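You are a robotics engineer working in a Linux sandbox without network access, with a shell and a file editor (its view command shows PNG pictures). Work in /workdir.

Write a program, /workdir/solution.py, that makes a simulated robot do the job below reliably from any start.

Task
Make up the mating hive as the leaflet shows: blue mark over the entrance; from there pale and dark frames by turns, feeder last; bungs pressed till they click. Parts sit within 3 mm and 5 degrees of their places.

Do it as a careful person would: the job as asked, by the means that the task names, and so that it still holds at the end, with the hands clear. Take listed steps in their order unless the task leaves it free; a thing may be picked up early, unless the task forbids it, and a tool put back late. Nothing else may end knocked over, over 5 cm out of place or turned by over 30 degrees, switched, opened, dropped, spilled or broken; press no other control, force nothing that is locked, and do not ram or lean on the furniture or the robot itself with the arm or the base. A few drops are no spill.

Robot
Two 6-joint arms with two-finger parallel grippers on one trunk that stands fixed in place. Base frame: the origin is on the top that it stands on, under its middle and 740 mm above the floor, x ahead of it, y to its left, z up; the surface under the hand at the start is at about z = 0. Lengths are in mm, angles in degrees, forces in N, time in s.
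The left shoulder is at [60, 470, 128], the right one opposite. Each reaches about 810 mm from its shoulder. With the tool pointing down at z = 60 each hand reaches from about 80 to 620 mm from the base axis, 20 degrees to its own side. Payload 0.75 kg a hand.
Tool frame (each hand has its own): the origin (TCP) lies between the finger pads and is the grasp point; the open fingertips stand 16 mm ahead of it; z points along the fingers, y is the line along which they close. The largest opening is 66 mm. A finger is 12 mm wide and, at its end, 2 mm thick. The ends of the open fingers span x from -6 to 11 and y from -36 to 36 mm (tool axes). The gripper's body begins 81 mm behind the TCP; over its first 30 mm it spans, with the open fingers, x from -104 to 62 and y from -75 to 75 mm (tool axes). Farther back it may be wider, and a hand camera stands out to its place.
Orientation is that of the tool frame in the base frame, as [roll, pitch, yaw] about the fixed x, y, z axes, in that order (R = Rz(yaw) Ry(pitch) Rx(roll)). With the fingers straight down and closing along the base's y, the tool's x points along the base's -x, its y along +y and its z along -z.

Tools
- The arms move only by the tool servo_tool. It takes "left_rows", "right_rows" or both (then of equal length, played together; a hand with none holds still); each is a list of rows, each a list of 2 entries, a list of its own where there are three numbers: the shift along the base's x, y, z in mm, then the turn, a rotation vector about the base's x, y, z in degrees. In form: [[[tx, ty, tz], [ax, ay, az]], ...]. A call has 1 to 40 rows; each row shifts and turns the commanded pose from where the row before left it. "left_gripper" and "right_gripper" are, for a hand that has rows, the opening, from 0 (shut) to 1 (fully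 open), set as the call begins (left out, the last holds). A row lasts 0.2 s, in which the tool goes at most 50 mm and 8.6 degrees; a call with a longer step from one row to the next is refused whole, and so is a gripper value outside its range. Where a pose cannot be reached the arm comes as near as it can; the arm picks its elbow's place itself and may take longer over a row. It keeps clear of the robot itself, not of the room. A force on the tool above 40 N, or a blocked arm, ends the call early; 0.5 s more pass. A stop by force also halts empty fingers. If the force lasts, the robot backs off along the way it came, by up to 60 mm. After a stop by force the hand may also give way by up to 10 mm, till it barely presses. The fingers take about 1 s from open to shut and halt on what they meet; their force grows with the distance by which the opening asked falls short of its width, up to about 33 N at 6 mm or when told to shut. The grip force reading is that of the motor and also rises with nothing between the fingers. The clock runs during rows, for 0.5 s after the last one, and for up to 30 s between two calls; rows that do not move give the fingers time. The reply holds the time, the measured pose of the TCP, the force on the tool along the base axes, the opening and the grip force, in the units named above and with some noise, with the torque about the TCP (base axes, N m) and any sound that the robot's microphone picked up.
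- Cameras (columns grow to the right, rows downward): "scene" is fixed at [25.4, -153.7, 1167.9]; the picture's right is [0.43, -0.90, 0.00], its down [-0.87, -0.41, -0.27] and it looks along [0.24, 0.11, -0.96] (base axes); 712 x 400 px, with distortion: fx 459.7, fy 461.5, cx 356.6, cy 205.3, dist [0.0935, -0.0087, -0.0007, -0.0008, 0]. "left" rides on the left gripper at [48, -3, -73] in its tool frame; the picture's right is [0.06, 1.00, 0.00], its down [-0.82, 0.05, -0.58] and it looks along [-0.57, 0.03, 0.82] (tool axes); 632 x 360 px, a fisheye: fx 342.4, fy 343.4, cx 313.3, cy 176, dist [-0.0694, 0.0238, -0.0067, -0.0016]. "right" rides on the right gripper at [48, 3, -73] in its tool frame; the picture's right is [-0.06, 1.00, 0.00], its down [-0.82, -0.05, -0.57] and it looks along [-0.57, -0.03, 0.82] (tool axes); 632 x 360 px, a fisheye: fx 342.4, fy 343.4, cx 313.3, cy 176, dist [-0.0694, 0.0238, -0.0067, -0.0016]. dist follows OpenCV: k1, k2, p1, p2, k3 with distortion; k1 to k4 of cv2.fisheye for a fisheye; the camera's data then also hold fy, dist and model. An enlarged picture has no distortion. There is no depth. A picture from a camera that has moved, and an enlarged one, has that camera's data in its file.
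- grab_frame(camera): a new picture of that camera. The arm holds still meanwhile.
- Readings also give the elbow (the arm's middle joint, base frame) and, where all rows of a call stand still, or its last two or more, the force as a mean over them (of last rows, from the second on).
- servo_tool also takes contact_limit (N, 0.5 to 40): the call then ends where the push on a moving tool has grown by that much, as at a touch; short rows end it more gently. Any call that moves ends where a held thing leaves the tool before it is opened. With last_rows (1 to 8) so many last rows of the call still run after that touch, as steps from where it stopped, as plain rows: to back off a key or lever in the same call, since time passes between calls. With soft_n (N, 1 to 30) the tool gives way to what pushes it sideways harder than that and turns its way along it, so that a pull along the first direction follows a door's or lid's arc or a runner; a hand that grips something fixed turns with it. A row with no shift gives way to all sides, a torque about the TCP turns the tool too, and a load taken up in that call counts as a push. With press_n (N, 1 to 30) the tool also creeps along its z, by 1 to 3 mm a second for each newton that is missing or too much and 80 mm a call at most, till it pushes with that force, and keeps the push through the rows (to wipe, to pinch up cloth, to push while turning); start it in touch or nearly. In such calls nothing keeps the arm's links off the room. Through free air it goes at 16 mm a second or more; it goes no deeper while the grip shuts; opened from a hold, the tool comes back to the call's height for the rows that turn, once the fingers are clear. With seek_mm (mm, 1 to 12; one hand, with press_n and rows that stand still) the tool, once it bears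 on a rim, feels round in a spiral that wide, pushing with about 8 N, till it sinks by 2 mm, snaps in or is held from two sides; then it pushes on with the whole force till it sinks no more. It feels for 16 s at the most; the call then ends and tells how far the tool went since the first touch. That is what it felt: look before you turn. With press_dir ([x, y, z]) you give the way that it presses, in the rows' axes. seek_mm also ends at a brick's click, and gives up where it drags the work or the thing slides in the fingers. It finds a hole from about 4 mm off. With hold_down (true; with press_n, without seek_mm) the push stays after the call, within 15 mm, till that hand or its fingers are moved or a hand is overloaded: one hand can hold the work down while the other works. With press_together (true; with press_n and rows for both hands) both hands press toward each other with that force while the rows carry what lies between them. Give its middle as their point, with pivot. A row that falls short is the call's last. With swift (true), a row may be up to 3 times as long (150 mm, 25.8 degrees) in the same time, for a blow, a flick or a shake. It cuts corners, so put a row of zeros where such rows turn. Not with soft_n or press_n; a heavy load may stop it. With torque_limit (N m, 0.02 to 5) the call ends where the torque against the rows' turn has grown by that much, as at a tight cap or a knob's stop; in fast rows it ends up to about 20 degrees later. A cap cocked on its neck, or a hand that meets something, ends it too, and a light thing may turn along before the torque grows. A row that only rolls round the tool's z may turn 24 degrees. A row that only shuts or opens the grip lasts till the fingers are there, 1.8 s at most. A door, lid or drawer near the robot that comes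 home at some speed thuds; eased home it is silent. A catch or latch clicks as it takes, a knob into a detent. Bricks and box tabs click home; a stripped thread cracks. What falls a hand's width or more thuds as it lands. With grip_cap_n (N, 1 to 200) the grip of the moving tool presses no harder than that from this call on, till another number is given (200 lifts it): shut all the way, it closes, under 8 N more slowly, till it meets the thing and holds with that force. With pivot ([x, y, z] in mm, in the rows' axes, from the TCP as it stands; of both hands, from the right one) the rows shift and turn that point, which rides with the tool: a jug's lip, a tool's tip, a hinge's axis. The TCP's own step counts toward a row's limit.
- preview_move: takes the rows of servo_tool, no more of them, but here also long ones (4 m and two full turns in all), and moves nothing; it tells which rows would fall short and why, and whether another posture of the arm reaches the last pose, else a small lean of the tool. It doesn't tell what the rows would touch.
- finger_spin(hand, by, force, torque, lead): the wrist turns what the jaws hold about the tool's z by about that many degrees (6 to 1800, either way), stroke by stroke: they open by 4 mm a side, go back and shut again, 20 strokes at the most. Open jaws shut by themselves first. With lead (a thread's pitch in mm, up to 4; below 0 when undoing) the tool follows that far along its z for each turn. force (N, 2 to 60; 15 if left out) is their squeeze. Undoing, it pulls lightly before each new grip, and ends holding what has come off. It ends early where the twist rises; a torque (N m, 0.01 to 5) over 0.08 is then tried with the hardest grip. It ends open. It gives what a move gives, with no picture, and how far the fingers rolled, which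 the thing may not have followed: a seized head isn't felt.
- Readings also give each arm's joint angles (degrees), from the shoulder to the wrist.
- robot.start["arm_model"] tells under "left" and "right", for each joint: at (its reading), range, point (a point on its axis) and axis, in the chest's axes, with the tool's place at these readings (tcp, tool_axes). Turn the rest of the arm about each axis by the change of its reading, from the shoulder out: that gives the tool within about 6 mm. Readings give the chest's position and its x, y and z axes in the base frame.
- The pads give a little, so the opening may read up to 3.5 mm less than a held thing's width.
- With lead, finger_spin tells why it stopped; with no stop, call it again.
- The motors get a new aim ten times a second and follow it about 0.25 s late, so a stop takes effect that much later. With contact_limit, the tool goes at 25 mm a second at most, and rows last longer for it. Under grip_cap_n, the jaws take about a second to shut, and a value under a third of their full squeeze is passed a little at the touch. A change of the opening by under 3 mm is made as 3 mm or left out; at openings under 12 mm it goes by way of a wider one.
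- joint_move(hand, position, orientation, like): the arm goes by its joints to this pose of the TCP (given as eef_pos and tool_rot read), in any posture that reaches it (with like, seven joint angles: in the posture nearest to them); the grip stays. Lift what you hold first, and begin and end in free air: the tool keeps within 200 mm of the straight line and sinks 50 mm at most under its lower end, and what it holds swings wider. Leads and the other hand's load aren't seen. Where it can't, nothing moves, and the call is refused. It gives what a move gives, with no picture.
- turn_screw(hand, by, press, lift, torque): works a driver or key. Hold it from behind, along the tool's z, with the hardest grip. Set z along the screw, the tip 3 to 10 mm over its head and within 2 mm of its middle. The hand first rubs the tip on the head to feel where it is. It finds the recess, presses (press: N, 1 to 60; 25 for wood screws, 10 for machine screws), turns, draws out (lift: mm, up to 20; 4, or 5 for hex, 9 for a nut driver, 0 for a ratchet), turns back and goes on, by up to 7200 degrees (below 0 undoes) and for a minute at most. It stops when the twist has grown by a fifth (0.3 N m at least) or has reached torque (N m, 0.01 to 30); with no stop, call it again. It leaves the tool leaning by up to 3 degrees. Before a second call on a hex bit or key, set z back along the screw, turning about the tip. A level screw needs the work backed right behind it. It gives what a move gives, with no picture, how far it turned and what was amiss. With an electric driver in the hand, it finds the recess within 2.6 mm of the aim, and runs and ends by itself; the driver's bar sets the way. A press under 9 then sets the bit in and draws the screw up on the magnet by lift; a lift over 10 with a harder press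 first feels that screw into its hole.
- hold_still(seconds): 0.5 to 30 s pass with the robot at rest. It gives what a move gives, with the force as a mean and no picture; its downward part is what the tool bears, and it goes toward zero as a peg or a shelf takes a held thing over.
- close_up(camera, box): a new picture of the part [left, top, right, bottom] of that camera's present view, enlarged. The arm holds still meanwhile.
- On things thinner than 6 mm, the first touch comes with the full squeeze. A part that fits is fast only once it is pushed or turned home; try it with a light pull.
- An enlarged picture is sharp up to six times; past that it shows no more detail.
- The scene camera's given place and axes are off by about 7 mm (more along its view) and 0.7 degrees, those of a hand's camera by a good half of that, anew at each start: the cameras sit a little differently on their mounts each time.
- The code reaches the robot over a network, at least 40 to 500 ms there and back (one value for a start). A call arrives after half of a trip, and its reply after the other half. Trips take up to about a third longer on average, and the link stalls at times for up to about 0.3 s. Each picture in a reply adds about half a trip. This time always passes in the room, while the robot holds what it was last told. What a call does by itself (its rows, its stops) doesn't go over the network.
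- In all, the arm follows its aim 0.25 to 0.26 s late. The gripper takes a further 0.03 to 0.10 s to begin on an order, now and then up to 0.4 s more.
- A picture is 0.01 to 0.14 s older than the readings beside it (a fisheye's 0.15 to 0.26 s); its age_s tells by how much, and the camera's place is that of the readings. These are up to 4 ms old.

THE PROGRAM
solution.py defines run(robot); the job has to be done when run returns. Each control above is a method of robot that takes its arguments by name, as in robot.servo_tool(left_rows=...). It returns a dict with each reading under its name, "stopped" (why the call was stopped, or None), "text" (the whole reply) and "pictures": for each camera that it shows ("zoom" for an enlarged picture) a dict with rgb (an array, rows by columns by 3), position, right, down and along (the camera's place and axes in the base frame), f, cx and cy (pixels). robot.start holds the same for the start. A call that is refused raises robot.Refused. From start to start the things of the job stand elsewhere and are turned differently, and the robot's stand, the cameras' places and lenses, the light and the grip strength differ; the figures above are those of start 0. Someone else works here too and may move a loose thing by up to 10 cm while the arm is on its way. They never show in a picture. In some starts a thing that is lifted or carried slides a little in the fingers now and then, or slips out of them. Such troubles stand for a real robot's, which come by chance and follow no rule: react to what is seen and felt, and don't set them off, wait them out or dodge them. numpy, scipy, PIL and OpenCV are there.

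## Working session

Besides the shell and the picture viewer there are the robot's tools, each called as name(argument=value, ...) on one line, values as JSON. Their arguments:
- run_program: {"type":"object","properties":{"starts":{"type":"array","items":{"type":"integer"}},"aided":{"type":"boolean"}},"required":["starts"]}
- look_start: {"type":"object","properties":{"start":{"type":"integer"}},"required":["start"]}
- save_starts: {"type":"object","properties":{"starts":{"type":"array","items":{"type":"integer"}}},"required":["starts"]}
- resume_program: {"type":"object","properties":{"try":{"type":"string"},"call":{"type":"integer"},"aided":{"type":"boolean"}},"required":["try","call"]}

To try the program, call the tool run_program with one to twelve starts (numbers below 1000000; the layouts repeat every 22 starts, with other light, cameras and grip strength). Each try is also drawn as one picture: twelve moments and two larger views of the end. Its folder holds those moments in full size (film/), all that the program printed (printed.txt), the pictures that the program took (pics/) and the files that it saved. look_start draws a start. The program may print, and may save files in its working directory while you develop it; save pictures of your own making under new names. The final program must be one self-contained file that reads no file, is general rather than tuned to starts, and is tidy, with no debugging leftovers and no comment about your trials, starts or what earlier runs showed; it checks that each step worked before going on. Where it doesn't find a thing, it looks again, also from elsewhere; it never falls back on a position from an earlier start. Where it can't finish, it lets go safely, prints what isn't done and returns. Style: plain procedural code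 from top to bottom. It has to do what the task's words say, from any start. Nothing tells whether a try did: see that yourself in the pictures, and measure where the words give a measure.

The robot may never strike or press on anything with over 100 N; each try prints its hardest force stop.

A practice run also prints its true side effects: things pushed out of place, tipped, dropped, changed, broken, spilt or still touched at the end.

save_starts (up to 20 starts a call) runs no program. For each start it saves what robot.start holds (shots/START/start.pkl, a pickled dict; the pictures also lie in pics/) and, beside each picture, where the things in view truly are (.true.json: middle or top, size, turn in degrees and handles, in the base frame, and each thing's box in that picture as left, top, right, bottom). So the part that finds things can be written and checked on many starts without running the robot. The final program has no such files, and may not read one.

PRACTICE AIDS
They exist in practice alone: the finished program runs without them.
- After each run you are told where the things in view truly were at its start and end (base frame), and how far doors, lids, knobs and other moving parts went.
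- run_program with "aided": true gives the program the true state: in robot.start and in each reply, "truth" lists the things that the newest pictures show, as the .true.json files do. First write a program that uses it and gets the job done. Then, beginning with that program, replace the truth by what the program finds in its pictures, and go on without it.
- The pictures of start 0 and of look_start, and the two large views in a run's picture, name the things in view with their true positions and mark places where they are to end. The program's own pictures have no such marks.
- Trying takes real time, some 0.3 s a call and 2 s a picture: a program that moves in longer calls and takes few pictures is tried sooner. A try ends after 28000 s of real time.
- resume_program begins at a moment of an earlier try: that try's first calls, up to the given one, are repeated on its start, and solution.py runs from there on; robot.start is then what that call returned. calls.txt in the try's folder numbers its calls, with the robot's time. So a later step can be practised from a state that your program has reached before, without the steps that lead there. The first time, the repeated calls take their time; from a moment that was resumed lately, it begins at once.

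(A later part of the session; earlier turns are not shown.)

```bash
cd /workdir; cat src/i_survey.py
```

```text
# ---------------------------------------------------------------------------
# Finding the things.
# ---------------------------------------------------------------------------

WORK_AREA = box(30, 630, -630, 630, 0, 110)


def stitched(pictures):
    """One picture from several enlargements of the same camera's view."""
    f = pictures[0]["f"]
    corners = np.array([[(np.array(corner) - (p["cx"], p["cy"])) * f / p["f"] for corner in ((0, 0), p["rgb"].shape[1::-1])] for p in pictures])
    centre, size = -corners.min((0, 1)), np.ptp(corners, axis=(0, 1)).astype(int)
    total = 0
    for picture in pictures:
        scale = f / picture["f"]
        inside = cv2.distanceTransform(np.pad(np.ones(np.subtract(picture["rgb"].shape[:2], 2), np.uint8), 1), cv2.DIST_L1, 3)[..., None]
        warp = np.c_[scale * np.eye(2), centre - scale * np.array([picture["cx"], picture["cy"]])]
        total = total + cv2.warpAffine(np.dstack([picture["rgb"] * inside, inside]), warp, tuple(size))
    return dict(pictures[0], rgb=total[..., :3] / np.maximum(total[..., 3:], 1e-6), cx=centre[0], cy=centre[1])


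def scene_view(job):
    """A new, enlarged picture of the work area from the scene camera."""
    lens = job.scene_lens
    pixels = to_pixels(lens, carry(inverse(lens["given"]), WORK_AREA))
    low, high = np.clip([pixels.min(0), pixels.max(0)], 0, lens["size"])
    zoom = np.clip(1.05 * np.linalg.norm(lens["given"][:3, 3] - WORK_AREA.mean(0)) / lens["f"], 1.5, 5)
    tile = np.minimum(lens["size"] / zoom, high - low)
    corners = product(*map(np.linspace, low, high - tile, np.ceil((high - low - 10) / (tile - 10)).astype(int)))
    pictures = [job.robot.close_up(camera="scene", box=[int(x) for x in np.r_[corner, corner + tile]])["pictures"]["zoom"] for corner in corners]
    return screen_arms(job, dict(make_view(stitched(pictures)), arm=None), job.scene_camera)


def camera_of(job, view):
    """The pose of a view's camera, found from the firm things. The view's colours are then balanced on the board's top."""
    if "camera" not in view:
        fitted = look(job, [view])[0]["at"]
        view["camera"] = camera_item(job, view)["at"] if view["arm"] else fitted
        points = carry(job.things["board"].at, list(product(range(-150, 151, 20), range(-430, 431, 20), [9.5])))
        pixels, shown = in_sight(view, view["camera"], points, known(job))
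        source = view["arm"].hand if view["arm"] else "scene"
        if shown.sum() > 40:
            job.balances[source] = (BOARD_COLOUR / np.maximum(np.median(sample(view["rgb"], pixels[shown]), 0), 40)).astype(np.float32)
        view["balance"] = job.balances.get(source, view["balance"])
    return view["camera"]


def colouring_of(view, camera, thing, others=()):
    """Where the thing's colour is near in a view, except on those of the other things that have much the same colour."""
    likeness = cv2.blur(tint(view, thing.colour), (3, 3))
    for other in others:
        if other is not thing and (other.colour == thing.colour or {other.colour, thing.colour} in ({"white", "pale"}, {"red", "pink"})):
            for corners in carry(inverse(camera) @ other.at, other.form["corners"]).reshape(-1, 8, 3):
                if corners[:, 2].min() > 20:
                    cv2.fillConvexPoly(likeness, cv2.convexHull(to_pixels(view, corners).astype(np.int32)), 0)
    return cv2.dilate(likeness, np.ones((9, 9), np.uint8))


def spots_near(job, thing, radius):
    """A grid of places in the work area, within the radius of where the thing was, each on top of whatever is there."""
    low, size = WORK_AREA.min(0)[:2], np.ptp(WORK_AREA, axis=0)[:2].astype(int)
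    heights = np.zeros(size[::-1], np.float32)
    solids = [solid for form, at in obstacles(job, but=[thing.name]) for solid in carry(at, form["corners"]).reshape(-1, 8, 3)]
    for solid in sorted(solids, key=lambda solid: solid[:, 2].max()):
        cv2.fillConvexPoly(heights, cv2.convexHull((solid[:, :2] - low).astype(np.int32)), solid[:, 2].max())
    step = 8 if np.ptp(thing.form["corners"], axis=0).max() > 150 else 5 if radius > 200 else 3
    rows, columns = np.mgrid[:size[1]:step, :size[0]:step].reshape(2, -1)
    spots = np.c_[columns + low[0], rows + low[1], heights[rows, columns]]
    middle = np.zeros(3) if thing.at is None else carry(thing.at, thing.kind.middle)
    return spots[(np.linalg.norm(spots[:, :2] - middle[:2], axis=1) < radius) & (spots[:, 2] < 168)]


def top_edges(form, turn):
    """About 40 points and directions on the edges that show from anywhere above a shape so turned; short sides get more than their share."""
    eyes = [turn.T @ eye for eye in product((-3000, 3000), (-3000, 3000), [7000])]
    kept = np.flatnonzero(~np.any([hidden(eye, form["points"], [(form, np.eye(4))]) for eye in eyes], axis=0))
    shares = np.cumsum(((form["ways"][kept] @ form["ways"][kept].T) ** 2).sum(1) ** -0.6)
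    kept = kept[np.searchsorted(shares, np.linspace(0, shares[-1], 40, endpoint=False))]
    return form["points"][kept], form["ways"][kept]


def likely_poses(view, camera, part, colouring, spots, keep):
    """The poses, resting on the spots, in which a part's top edges best meet edges of its colour; the likeliest first."""
    layers, choices = nearness(view, 5) * colouring, []
    lifted = carry(inverse(camera), spots + (0, 0, part.middle[2]))
    size = 2 * int(np.ptp(part.form["corners"], axis=0).max() * view["f"] / np.median(np.abs(lifted[:, 2])) / 3) + 1
    spots = spots[(lifted[:, 2] > 20) & (sample(cv2.blur(colouring, (size, size)), to_pixels(view, lifted)) > 0.1)]
    for rest in part.rests[:2] if len(spots) else ():
        points, ways = top_edges(part.form, rest)
        yaws = range(0, 180, 5) if np.ptp(points @ rest[:2].T, axis=0).max() > 40 else [0] if rest is UPRIGHT else range(0, 180, 20)
        stances = np.array([rest_on(part, np.zeros(3), spin("z", yaw) @ rest) for yaw in yaws])
        poses, values = np.tile(np.eye(4), (len(spots), 1, 1)), []
        for stance in stances:
            poses[:] = stance
            poses[:, :3, 3] += spots
            values.append(rewards(view, inverse(camera) @ poses, points, ways, layers).mean(1))
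        stance_of, value = np.argmax(values, 0), np.max(values, 0)
        for _ in range(keep):
            best = value.argmax()
            choices.append((value[best], shifted(stances[stance_of[best]], spots[best])))
            value[np.linalg.norm(spots - spots[best], axis=1) < 25] = -1
    choices.sort(key=lambda choice: -choice[0])
    return [at for value, at in choices if value > max(0.08, 0.5 * choices[0][0])]


def plainness(view, camera, form, at, screens, colouring):
    """The share of a shape's edges that a view shows with its colour, in the directions in which it shows the fewest and the most."""
    points, ways = outline(view, camera, form, at, screens)
    if len(points) < 0.15 * len(form["points"]):
        return 0, 0
    pixels, normals = traces(view, inverse(camera) @ at, points, ways)
    offsets, merits = find_edges(view, pixels, normals, 2)
    shown = (merits * np.exp(-0.5 * (offsets / 1.5) ** 2)).max(1) * sample(colouring, pixels)
    return eigvalsh((normals.T * shown) @ normals, normals.T @ normals + 2 * np.eye(2))


def credibility(view, camera, thing, at, screens):
    """Less than 1 where other things would largely hide a thing, or where the picture hasn't its colour within its outline."""
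    points = carry(at, thing.form["points"])
    share = 1 - hidden(camera[:3, 3], points[~hidden(camera[:3, 3], points, [(thing.form, at)])], screens).mean()
    solids = thing.form["corners"].reshape(-1, 8, 3)
    pixels, shown = in_sight(view, camera, carry(at, (2 * solids.mean(1, keepdims=True) + solids).reshape(-1, 3) / 3), screens)
    colour = sample(tint(view, thing.colour), pixels[shown]).sum() / max(shown.sum(), 1)
    return min(share / 0.65, 1) ** 2 * min(colour / 0.25, 1)


def standing_out(view, camera, bung, at, colouring):
    """How much more of a bung's colour there is on it than around it."""
    middle, circle = carry(inverse(camera) @ at, bung.kind.middle), bung.form["high"][0] * spin("z", np.arange(0, 360, 20))[:, 0]
    on, around = (sample(colouring, to_pixels(view, middle + share * circle)).mean() for share in (0.4, 2.2))
    return max(on - around, 0)


def other_ways_up(part, at):
    """This pose and the others in which a part would fill about the same room."""
    middle, size, options = pose(part.middle), np.ptp(part.form["corners"], axis=0), [at]
    for turn in Rotation.create_group("O").as_matrix():
        option = at @ middle @ pose(turn=turn) @ inverse(middle)
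        if np.abs(np.abs(turn) @ size - size).max() < 11 and all(gap(option, other @ like)[1] > 20 for other in options for like in part.likenesses):
            options.append(option)
    return options


def ground_under(job, points, margin):
    """The height of the table or, for points at least the margin within its edge, of the board."""
    return 9 * (np.abs(carry(inverse(job.things["board"].at), points)[:, :2]) < (160 - margin, 440 - margin)).all(1)


def levelled(job, part, at):
    """The pose turned about its middle, so that the part would lie firmly on the table, on the board or across its edge."""
    middle = pose(carry(at, part.middle))
    for _ in range(2):
        points = carry(at, part.form["hull"])
        x, y, z = (points - middle[:3, 3]).T
        lowest = linprog([1, 0, 0], -np.c_[np.ones(len(x)), y, -x], z - ground_under(job, points, 2), bounds=[(None, None), (-0.3, 0.3), (-0.3, 0.3)])
        at = nudged(middle, np.r_[0, 0, 0, lowest.x[1:], 0]) @ inverse(middle) @ at
    return at


def above_ground(job, view, part, at):
    """The pose drawn toward the camera, which can hardly tell distances, until the part isn't sunk into the table or the board."""
    toward = view["camera"][:3, 3] - carry(at, part.middle)
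    points = carry(at, part.form["hull"])
    sunk = (ground_under(job, points, 5) - points[:, 2]).max()
    return shifted(at, toward / toward[2] * max(sunk - 1, 0))


def fit_resting(job, view, thing, guess):
    """Fits a thing to a view, from a guess; lying firmly, unless it clearly leans."""
    part, form, tilt = thing.kind, thing.form, 20 if thing.form["drums"] else 5
    items = {0: item(view["camera"]), **{name: item(other.at, None, other.form, False) for name, other in job.things.items()}}
    items[thing.name] = free = item(guess, doubt_of(guess, (5, 5, 3), (tilt, tilt, 3), pose(carry(guess, part.middle))), form)
    best_fit([(view, 0)], items, thing.name, [guess] + search([(view, 0)], items, thing.name, 600, 1), (8, 5, 3, 2))
    if free["score"] < 0.25:
        return free
    starts = [levelled(job, part, at) for at in (free["at"], guess)]
    items[thing.name] = level = item(starts[0], doubt_of(starts[0], (4, 4, 2), (0.3, 0.3, 3), pose(carry(starts[0], part.middle))), form)
    best_fit([(view, 0)], items, thing.name, starts, (5, 3, 2))
    return level if level["score"] > free["score"] - 0.1 else free


def plainest(job, view, thing, radius):
    """The best fit of a resting thing to a view, within the radius of where it was, and how plain it is.

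    It is plainer where it is expected, and less plain where it looks small or was once seen in error."""
    camera, part, screens = camera_of(job, view), thing.kind, known(job, but=[thing.name])
    even_in_shade, unclaimed = np.minimum(0.25 + 2.5 * colouring_of(view, camera, thing), 1), colouring_of(view, camera, thing, job.things.values())
    expected = [] if thing.at is None else [thing.at]
    expected += [at for at in free_slots(job, thing, rack_slots(job)) if thing.at is None or 3 < gap(at, thing.at)[0] < radius]

    def judged(guess):
        result = fit_resting(job, view, thing, guess)
        middle = carry(result["at"], part.middle)
        as_expected = any(np.linalg.norm(middle - carry(at, part.middle)) < 9 for at in expected)
        fewest, most = plainness(view, camera, thing.form, result["at"], screens, even_in_shade if as_expected else unclaimed)
        vivid = standing_out(view, camera, thing, result["at"], unclaimed) if thing.form["drums"] else 0
        plain = (fewest + 0.35 * most * as_expected + 0.25 * vivid) / max(1, np.linalg.norm(middle - camera[:3, 3]) / view["f"]) ** 0.6
        plain *= 1 if as_expected else credibility(view, camera, thing, result["at"], screens) * min(result["score"] / 0.45, 1)
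        plain *= 0.65 ** sum(np.linalg.norm(middle - place) < 20 for place in thing.false_places)
        return dict(result, plain=plain * (apart([(thing.form, result["at"])], screens + [(TABLE, np.eye(4))], 0) > -10))

    guesses = expected + likely_poses(view, camera, part, unclaimed, spots_near(job, thing, radius), 4)
    best = max(map(judged, guesses), key=lambda result: result["plain"], default={"plain": 0})
    if best["plain"] < 0.1:
        return best
    results = [best] + [judged(at) for at in other_ways_up(part, best["at"])[1:] if any(at[2, :3] @ rest[2] > 0.6 for rest in part.rests)]
    way_up = max(results, key=lambda result: (result["score"] - 0.22) * result["count"] * (result["plain"] > 0.5 * best["plain"]))
    return dict(way_up, plain=best["plain"])


def enter(job, views, thing, at, fallen=False):
    """Enters a thing among the known ones. The body stays the way round that it was, unless the views show its mark."""
    turned_round = thing.form is BODY and thing.at is not None and gap(at, thing.at)[1] > 90
    thing.at, thing.fallen, job.things[thing.name] = at @ pose(turn=BACK if turned_round else UPRIGHT), fallen, thing
    for view in views if thing.form is BODY else ():
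        read_mark(job, view, thing)


def locate(job, view, thing, radius, least):
    """Enters a thing among the known ones if a view shows it at least that plainly."""
    best = plainest(job, view, thing, radius)
    if best["plain"] >= least:
        enter(job, [view], thing, above_ground(job, view, thing.kind, best["at"]))
    return best["plain"] >= least


def read_mark(job, view, body):
    """Turns the body's pose so that its blue mark is at -x, if the view shows either end."""
    camera, patch = camera_of(job, view), np.array(list(product([-104], (-8, 0, 8), (46, 52, 58))))
    ends = [body.at, body.at @ pose(turn=BACK)]
    for end, other_end in (ends, ends[::-1]):
        pixels, shown = in_sight(view, camera, carry(end, patch), known(job))
        if shown.all() and unit(carry(inverse(end), camera[:3, 3]) - patch[4])[0] < -0.15:
            colour = np.median(sample(view["rgb"] * view["balance"], pixels), 0)
            blue, white = colour[2] > 1.3 * colour[0] + 5, colour[2] < 1.1 * colour[0] and colour.sum() > 280
            if blue or (white and not job.mark_seen):
                body.at, job.mark_seen = end if blue else other_end, True


def rack_slots(job):
    return [job.things["board"].at @ pose((x, RACK_Y, 12.5)) for x in RACK_SLOTS]


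def hive_slots(job):
    return [job.things["body"].at @ pose((x, 0, 12)) for x in HIVE_SLOTS if job.parts["body"].firm]


def free_slots(job, thing, slots):
    """Those of the slots in which no other frame hangs. Parts that don't hang have none."""
    taken = [other.at for other in job.things.values() if other.hangs and other is not thing]
    return [at for at in slots if thing.hangs and all(gap(at, other)[0] > 12 for other in taken)]


def new_thing(name, part, colour):
    return SimpleNamespace(name=name, kind=KINDS.get(part), form=KINDS[part].form if part else BOARD, colour=colour,
                           hangs=part in ("frame", "feeder"), at=None, home=None, done=False, firm=False, fallen=False,
                           aside=False, false_places=[], setbacks=[], tries=0)


def find_board(job, view):
    """Finds the floor and the board under it. All places are reckoned from them, so they also fix the scene camera's pose."""
    floor, board, given = new_thing("floor", "floor", "green"), new_thing("board", None, None), view["given"]
    for guess in likely_poses(view, given, floor.kind, colouring_of(view, given, floor), spots_near(job, floor, 2000), 4):
        outcomes = []
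        for at in (guess, guess @ pose(turn=BACK)):
            items = {"floor": item(at @ pose((-0.7, 0, 9)), None, FLOOR), "board": item(at, None, BOARD),
                     0: item(given, doubt_of(given, (10, 10, 10), (0.8, 0.8, 2), at)),
                     **{("frame", x): item(at @ pose((x, RACK_Y, 12.5)), None, FRAME) for x in RACK_SLOTS}}
            outcomes.append((best_fit([(view, 0)], items, 0, search([(view, 0)], items, 0, 4000), (8, 5, 3, 2)), items))
        items = max(outcomes, key=lambda outcome: outcome[0])[1]
        if min(items[0]["score"], items["floor"]["score"]) > 0.35 and items["floor"]["count"] > 200:
            seen_from = inverse(items["board"]["at"]) @ items[0]["at"]
            apparent = given @ inverse(seen_from)
            ray = apparent[:3, 3] - given[:3, 3]
            board.at = pose(apparent[:3, 3] - 0.7 * ray * apparent[2, 3] / ray[2], spin("z", yaw_of(apparent)))
            board.at[2, 3] = 0
            floor.at, job.scene_camera, board.firm, floor.firm = board.at @ pose((-0.7, 0, 9)), board.at @ seen_from, True, True
            job.things.update(board=board, floor=floor)
            return True
    return False


def read_rack(job, view):
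    """Tells the frames in the rack apart, if the view shows them all: the feeder is the reddest, and the pale ones are the brightest."""
    camera, hung = camera_of(job, view), rack_slots(job)
    bar = [(0, y, 70) for y in (-45, -35, -25, 25, 35, 45)] + [(0, y, 85.5) for y in (-8, 0, 8)]
    sights = [in_sight(view, camera, carry(at, bar), [(FRAME, other) for other in hung]) for at in hung]
    if min(shown.sum() for _, shown in sights) < 5:
        return
    red, green, blue = np.log([np.median(sample(view["rgb"] * view["balance"], pixels[shown]), 0) + 1 for pixels, shown in sights]).T
    redness = red - 2 * green + blue
    darkest_first = [slot for slot in np.argsort(green) if slot != redness.argmax()]
    steps = np.diff(green[darkest_first])
    if np.diff(np.sort(redness))[-1] > 0.06 and steps.argmax() == 2 and steps[2] > 0.1 and (red - blue).min() > 0:
        frames = [thing for thing in job.parts.values() if thing.hangs]
        for thing, slot in zip(frames, [redness.argmax(), *sorted(darkest_first[:3]), *sorted(darkest_first[3:])]):
            thing.at, job.things[thing.name] = hung[slot], thing
```

```bash
cd /workdir; cat src/j_work.py src/k_job.py
```

```text
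# ---------------------------------------------------------------------------
# Taking a part up and setting it down.
# ---------------------------------------------------------------------------

def backed(at, by=APPROACH):
    return at @ pose((0, 0, -by))


def turned_like(part, at, other):
    """Of the poses in which a part looks as it does at this one, the nearest to another."""
    return min(at @ part.likenesses, key=lambda alike: gap(alike, other)[1])


def distrust(job, thing):
    """Has a part looked for again, as it may have been seen in error."""
    thing.false_places.append(carry(thing.at, thing.kind.middle))
    del job.things[thing.name]


def post_watcher(job, move):
    """Moves the other arm out of the way, to where it can watch the part being set down. Returns it if it can."""
    thing, arm, other = move.thing, move.arm, job.arms[OTHER[move.arm.hand]]
    stations = [shifted(move.hand, (0, 0, thing.kind.mouth + 6)), shifted(move.hand, (0, 0, thing.kind.lift + 20)), backed(move.hand)]
    if not arm.held:
        stations += [thing.at @ move.grasp, backed(thing.at @ move.grasp), shifted(thing.at @ move.grasp, (0, 0, move.lift))]
    avoid = sum((arm_shapes(arm, joints_to(arm, at)[0])[:4] for at in stations), [])
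    sights = [(thing.form, shifted(move.place, (0, 0, thing.kind.mouth + 6)))]
    joints = viewpoint(job, other, sights, avoid, (move.hand @ arm.mount)[:3, 2])
    goal = REST_JOINTS if joints is None else joints
    if goal is not other.joints:
        if apart(arm_shapes(other, goal), arm_shapes(arm), 70) < 60:
            travel(job, arm, REST_JOINTS)
        travel(job, other, goal)
    return None if joints is None else other


def check_hold(arm, width):
    if not max(width - 4, width / 2) < arm.width < width + 5:
        raise Mishap(f"the {arm.hand} hand doesn't hold the part")


def approach(job, move):
    """Brings the hand near the part and finds it there anew. Returns False if the move has to be planned again."""
    thing, arm, planned = move.thing, move.arm, move.thing.at
    travel(job, arm, joints_to(arm, backed(planned @ move.grasp))[0])
    view = hand_view(job, arm)
    if not (thing.fallen and examine(job, [view], thing, 1.5, 1.5)) and not locate(job, view, thing, 130, 0.27):
        distrust(job, thing)
        return False
    thing.at = turned_like(thing.kind, thing.at, planned)
    if thing.form["drums"]:
        swing = Rotation.align_vectors([thing.at[:3, 2]], [planned[:3, 2]])[0].as_matrix()
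        thing.at[:3, :3] = swing @ planned[:3, :3]
    shift, turn = gap(thing.at @ move.grasp, planned @ move.grasp)
    return shift < 8 and turn < 6


def take(job, move):
    """Grips the part and lifts it."""
    thing, arm, goal = move.thing, move.arm, move.thing.at @ move.grasp
    set_opening(job, arm, opening_for(move.width, move.tight))
    glide(job, arm, backed(goal, 22), 16)
    settle(job, arm, backed(goal, 22), within=(1.5, 1.5, 3))
    glide(job, arm, goal, 8)
    settle(job, arm, goal, within=(1, 1, 1))
    set_opening(job, arm, 0)
    check_hold(arm, move.width)
    slip = inverse(hand_at(arm)) @ goal
    arm.held, arm.held_width, thing.home, thing.fallen = thing, arm.width, thing.at, False
    arm.grip = pose(slip[:3, 3] * (1, 0, 1)) @ inverse(move.like_grasp)
    glide(job, arm, shifted(hand_at(arm), (0, 0, move.lift)), 12)
    check_hold(arm, move.width)


def line_up(job, move, watcher, offset, within):
    """Looks at the held part, and brings it to this offset from its place."""
    arm = move.arm
    check_hold(arm, arm.held_width)
    examine_held(job, arm, watcher)
    if max(gap(move.place @ inverse(arm.grip), move.hand)) > 9:
        raise Mishap(f"the {arm.held.name} has slid in the fingers")
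    settle(job, arm, shifted(move.place @ inverse(arm.grip), offset), carry(arm.grip, arm.held.kind.middle), within)


def lower(job, arm, goal, height):
    """Lowers the held part step by step from that height until it lags behind, and returns how far it stays above the goal."""
    middle, aside = carry(arm.grip, arm.held.kind.middle), np.zeros(2)
    for aim in np.linspace(height, 0, int(height / 6) + 2)[1:]:
        glide(job, arm, shifted(goal, (*aside, aim)), 6, free=False)
        miss = carry(hand_at(arm), middle) - carry(goal, middle)
        if miss[2] > aim + 6:
            break
        aside = np.clip(aside - 0.4 * miss[:2], -2, 2)
    else:
        bear_down(job, arm, [3])
    return hand_at(arm)[2, 3] - goal[2, 3]


def seat(job, arm, place):
    """Sticks a held bung into its hole; any other part, which may have some play, is slid to the middle of its place."""
    if arm.held.form["drums"]:
        bear_down(job, arm, (6, 10, 14))
    else:
        middle = carry(arm.grip, arm.held.kind.middle)
        miss = carry(hand_at(arm), middle) - carry(place, arm.held.kind.middle)
        settle(job, arm, shifted(hand_at(arm), -miss * (1, 1, 0)), middle, (0.9, 0.9, 3), free=False)


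def let_go(job, arm):
    """Opens the fingers a little with the arm at ease, and draws them back."""
    arm.held.at, at = hand_at(arm) @ arm.grip, hand_at(arm)
    relax(job, arm)
    arm.held = None
    set_opening(job, arm, opening_for(arm.width))
    glide(job, arm, backed(at), 14)


def put(job, move, watcher):
    """Carries the held part to its place, lines it up by sight, lowers it and lets go. Where it catches, it is tried a little aside."""
    arm, thing = move.arm, move.arm.held
    part, low = thing.kind, thing.kind.mouth + 6
    travel(job, arm, joints_to(arm, shifted(move.hand, (0, 0, part.lift)))[0])
    if part.lift > low + 24:
        line_up(job, move, watcher, (0, 0, part.lift), (2, 2, 4))
    for aside in ((0, 0), (0, 0), (0, 0.8), (0, -0.8), (1, 0), (-1, 0)):
        glide(job, arm, shifted(move.place @ inverse(arm.grip), (*aside, low)), 14)
        line_up(job, move, watcher, (*aside, low - 1), (0.5, 0.5, 3))
        proud = lower(job, arm, shifted(move.place @ inverse(arm.grip), (*aside, 0)), low - 1)
        if proud < (2.5 if move.last and not thing.form["drums"] else 7):
            if move.last:
                seat(job, arm, move.place)
            return let_go(job, arm)
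    raise Mishap(f"the {thing.name} doesn't go down into its place")


def press_home(job, arm, bung, place):
    """Presses a bung that stands in its hole with the shut fingertips, which also draw it upright, until it clicks."""
    turn, top = hand_at(arm)[:3, :3], carry(bung.at, (0, 0, 22))
    tip = min((FINGERTIP + (side, 0, 0) for side in (-4, 4)), key=lambda corner: turn[2] @ corner)
    touch = pose(top - turn @ tip, turn)
    set_opening(job, arm, 0)
    glide(job, arm, shifted(touch, (0, 0, 10)), 14)
    settle(job, arm, shifted(touch, (0, 0, 6)), within=(2, 2, 3))
    glide(job, arm, touch, 5, free=False)
    bear_down(job, arm, (4, 6, 8, 10, *range(12, 50, 3)), tip, (carry(place, (0, 0, 22)) - top)[:2])
    relax(job, arm)
    glide(job, arm, backed(shifted(touch, (0, 0, 10))), 14)


# ---------------------------------------------------------------------------
# The job.
# ---------------------------------------------------------------------------

def begin(robot):
    job = SimpleNamespace(robot=robot, arms={hand: new_arm(hand) for hand in OTHER}, things={}, balances={}, clicks=0, mark_seen=False,
                          parts={name: new_thing(name, *step[:2]) for name, step in STEPS.items()},
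                          scene_lens=make_view(robot.start["pictures"]["scene"]))
    job.scene_camera = job.scene_lens["given"]
    take_readings(job, robot.start)
    for hand, arm in job.arms.items():
        view = make_view(robot.start["pictures"][hand])
        arm.given_mount, arm.order = inverse(read_tool(robot.start, hand)) @ view["given"], arm.joints + arm.lead.mean(0)
        find_mount(arm, [view])
    return job


def survey(job):
    """Finds the board, and the parts that the scene camera shows plainly."""
    for arm in job.arms.values():
        travel(job, arm, PARKED_JOINTS)
        sync_order(job, arm)
    for heading in (-35, 5, 45):
        for arm in job.arms.values():
            travel(job, arm, np.r_[heading, PARKED_JOINTS[1:]])
        view = scene_view(job)
        if find_board(job, view):
            break
    else:
        raise Mishap("can't find the hive's floor")
    search_view(job, view, job.parts.values(), 0.3)


def place_of(job, thing):
    support, offset = STEPS[thing.name][2:]
    return job.things[support].at @ pose(offset)


def goals_of(job, thing):
    """Where a part is to go: to its place or, while the hive is taken apart, back into the rack or else anywhere aside."""
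    if thing.aside:
        return free_slots(job, thing, rack_slots(job)) or resting_places(job, thing)
    return [place_of(job, thing)]


def stands_proud(job, thing):
    """How far a bung stands above its seat; infinitely far for anything but a bung in its hole."""
    (x, y, z), upright = (inverse(place_of(job, thing)) @ thing.at)[:3, 3], thing.at[2, 2] > np.cos(20 * DEG)
    return z if thing.form["drums"] and np.hypot(x, y) < 3 and -3 < z < 8 and upright else np.inf


def in_place(job, thing):
    """Whether a part is in its place. The leeway starts well within the task's and grows with each setting down.

    A bung has to have clicked, or else to sit flush after several presses."""
    leeway, middle = min(1.3 + 0.3 * thing.tries, 2.4), pose(thing.kind.middle)
    if thing.form["drums"]:
        return stands_proud(job, thing) < (leeway - 0.5 if job.clicks else 0.6) and (job.clicks or thing.tries > 3)
    shift, turn = gap(thing.at @ middle, turned_like(thing.kind, place_of(job, thing), thing.at) @ middle)
    return shift < leeway and turn < 3


def inspect(job, thing, arm, watcher):
    """Finds a part that a hand has just left; seated, unless another pose fits clearly better. If it isn't there, it counts as lost."""
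    views = two_views(job, arm, watcher)
    score = examine(job, views, thing, 2.5, 2.5)
    if not (score or locate(job, views[0], thing, 130, 0.27)):
        del job.things[thing.name]
        return False
    loose, seat = thing.at, turned_like(thing.kind, place_of(job, thing), thing.at)
    if score and not thing.form["drums"] and max(gap(loose, seat)) < 7:
        thing.at = seat
        if examine(job, views, thing, (0.6, 0.6, 0.3), (0.2, 0.2, 0.5)) < score - 0.12:
            thing.at = loose
    return True


def in_the_way(job, thing):
    """The loose part that keeps the hands from bringing this one to its place, if there is one."""
    loose = [other for other in job.parts.values() if not (other is thing or other.done or other.hangs or len(other.setbacks) > 2)]
    cleared = SimpleNamespace(**dict(vars(job), things=dict(job.things)))
    for other in sorted(loose, key=lambda other: apart([(thing.form, thing.at)], [(other.form, other.at)], 500))[:3]:
        del cleared.things[other.name]
        if plan_move(cleared, thing, goals_of(job, thing)):
            return other
    return None


def next_move(job, thing):
    """The next move toward a part's place; failing that, one that frees a hand or clears the way, or else a tight one."""
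    held = next((arm.held for arm in job.arms.values() if arm.held), None)
    move = plan_move(job, thing, goals_of(job, thing)) if held is None or held is thing else None
    other = None if move else held or in_the_way(job, thing)
    if other:
        spots = [at for at in resting_places(job, other) if other is thing or apart([(other.form, at)], [(thing.form, thing.at)], 80) > 70]
        move = plan_move(job, other, [at for at in spots if held or gap(at, other.at)[0] > 60])
    return move if move or held else plan_move(job, thing, goals_of(job, thing), tight=True)


def look_closer(job, thing):
    """Finds a part anew from a hand's camera."""
    for arm in job.arms.values():
        for view in () if arm.held else views_of(job, arm, [carry(thing.at, thing.kind.middle)], 2):
            if locate(job, view, thing, 130, 0.27):
                return


def shut_in(job, thing):
    """Whether a frame has fallen down between the walls of the body."""
    body = job.parts["body"]
    middle = carry(inverse(body.at) @ thing.at, thing.kind.middle)
    return thing.hangs and thing.fallen and body.done and (np.abs(middle) < BODY["high"]).all()


def dig_out(job, frame):
    """Takes the hive apart down to its floor, hangs the frame that lay in it back in the rack, and builds the hive up again."""
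    built = [thing for thing in job.parts.values() if thing.done]
    for thing in [*reversed(built[1:]), frame]:
        if thing is frame:
            del job.things[frame.name]
        thing.aside, thing.done, thing.firm = True, False, False
        bring(job, thing)
        thing.aside, thing.tries, thing.setbacks = False, 0, []
    for thing in built:
        install(job, thing)


def advance(job, thing):
    """Makes one move toward a part's goal, or presses it home. Returns whether it is then seen to be there."""
    seek(job, list(job.parts.values()))
    move = next_move(job, thing)
    if not move and shut_in(job, thing):
        dig_out(job, thing)
        return False
    if not move:
        if not holder_of(job, thing):
            look_closer(job, thing)
        raise Mishap(f"no hand can bring the {thing.name} to its place")
    arm, watcher, moved = move.arm, post_watcher(job, move), move.thing
    if not arm.held and moved is thing and stands_proud(job, thing) < np.inf:
        travel(job, arm, joints_to(arm, backed(move.hand))[0])
        if not inspect(job, thing, arm, watcher) or stands_proud(job, thing) == np.inf:
            return False
        press_home(job, arm, thing, place_of(job, thing))
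    else:
        moved.setbacks.append(move.hold)
        if not arm.held:
            if not approach(job, move):
                moved.setbacks.pop()
                return False
            job.clicks = 0
            take(job, move)
        put(job, move, watcher)
    thing.tries += moved is thing and move.last
    return inspect(job, moved, arm, watcher) and moved is thing and (move.last if thing.aside else in_place(job, thing))


def recover(job):
    """After a mishap: a part that has left the fingers counts as lost, and a hand that is near something draws back."""
    take_readings(job, job.robot.hold_still(seconds=1))
    for arm in job.arms.values():
        if arm.held and arm.width < arm.held_width / 2:
            job.things.pop(arm.held.name).at = hand_at(arm) @ arm.grip
            arm.held = None
        with suppress(Mishap, job.robot.Refused):
            if room_around(job, arm, arm.joints) < 15:
                if not arm.held:
                    set_opening(job, arm, opening_for(max(arm.width, 20)))
                glide(job, arm, shifted(hand_at(arm), (0, 0, arm.held.kind.lift)) if arm.held else backed(hand_at(arm), 40), free=False)
            sync_order(job, arm)


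def bring(job, thing):
    """Brings one part to its goal, trying again after whatever goes wrong on the way."""
    job.clicks, troubles = 0, []
    for _ in range(16):
        try:
            if advance(job, thing):
                return
        except (Mishap, job.robot.Refused) as mishap:
            troubles.append(str(mishap))
            recover(job)
            if troubles.count(str(mishap)) > 3:
                raise
            if troubles.count(str(mishap)) > 1 and thing.name in job.things and not any(arm.held for arm in job.arms.values()):
                distrust(job, thing)
    raise Mishap(f"the {thing.name} doesn't come to sit in its place")


def install(job, thing):
    bring(job, thing)
    thing.done, thing.firm = True, thing.form is BODY or thing.form is COVER


def stand_down(job):
    """Sets down whatever a hand still holds, where it came from or else right below, and brings both arms to rest."""
    for arm in job.arms.values():
        with suppress(Mishap, job.robot.Refused):
            move = arm.held and plan_move(job, arm.held, [arm.held.home])
            if move:
                put(job, move, None)
        with suppress(Mishap, job.robot.Refused):
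            if arm.held:
                height = carry(hand_at(arm) @ arm.grip, arm.held.form["corners"])[:, 2].min()
                lower(job, arm, shifted(hand_at(arm), (0, 0, -height)), height)
                let_go(job, arm)
    for arm in job.arms.values():
        with suppress(Mishap, job.robot.Refused):
            travel(job, arm, REST_JOINTS)


def run(robot):
    job, steps = begin(robot), list(STEPS)
    try:
        survey(job)
        calibrate(job)
        while steps:
            install(job, job.parts[steps[0]])
            steps.pop(0)
    except (Mishap, robot.Refused) as mishap:
        print(f"Not done: {', '.join(steps)} ({mishap}).")
    stand_down(job)
```

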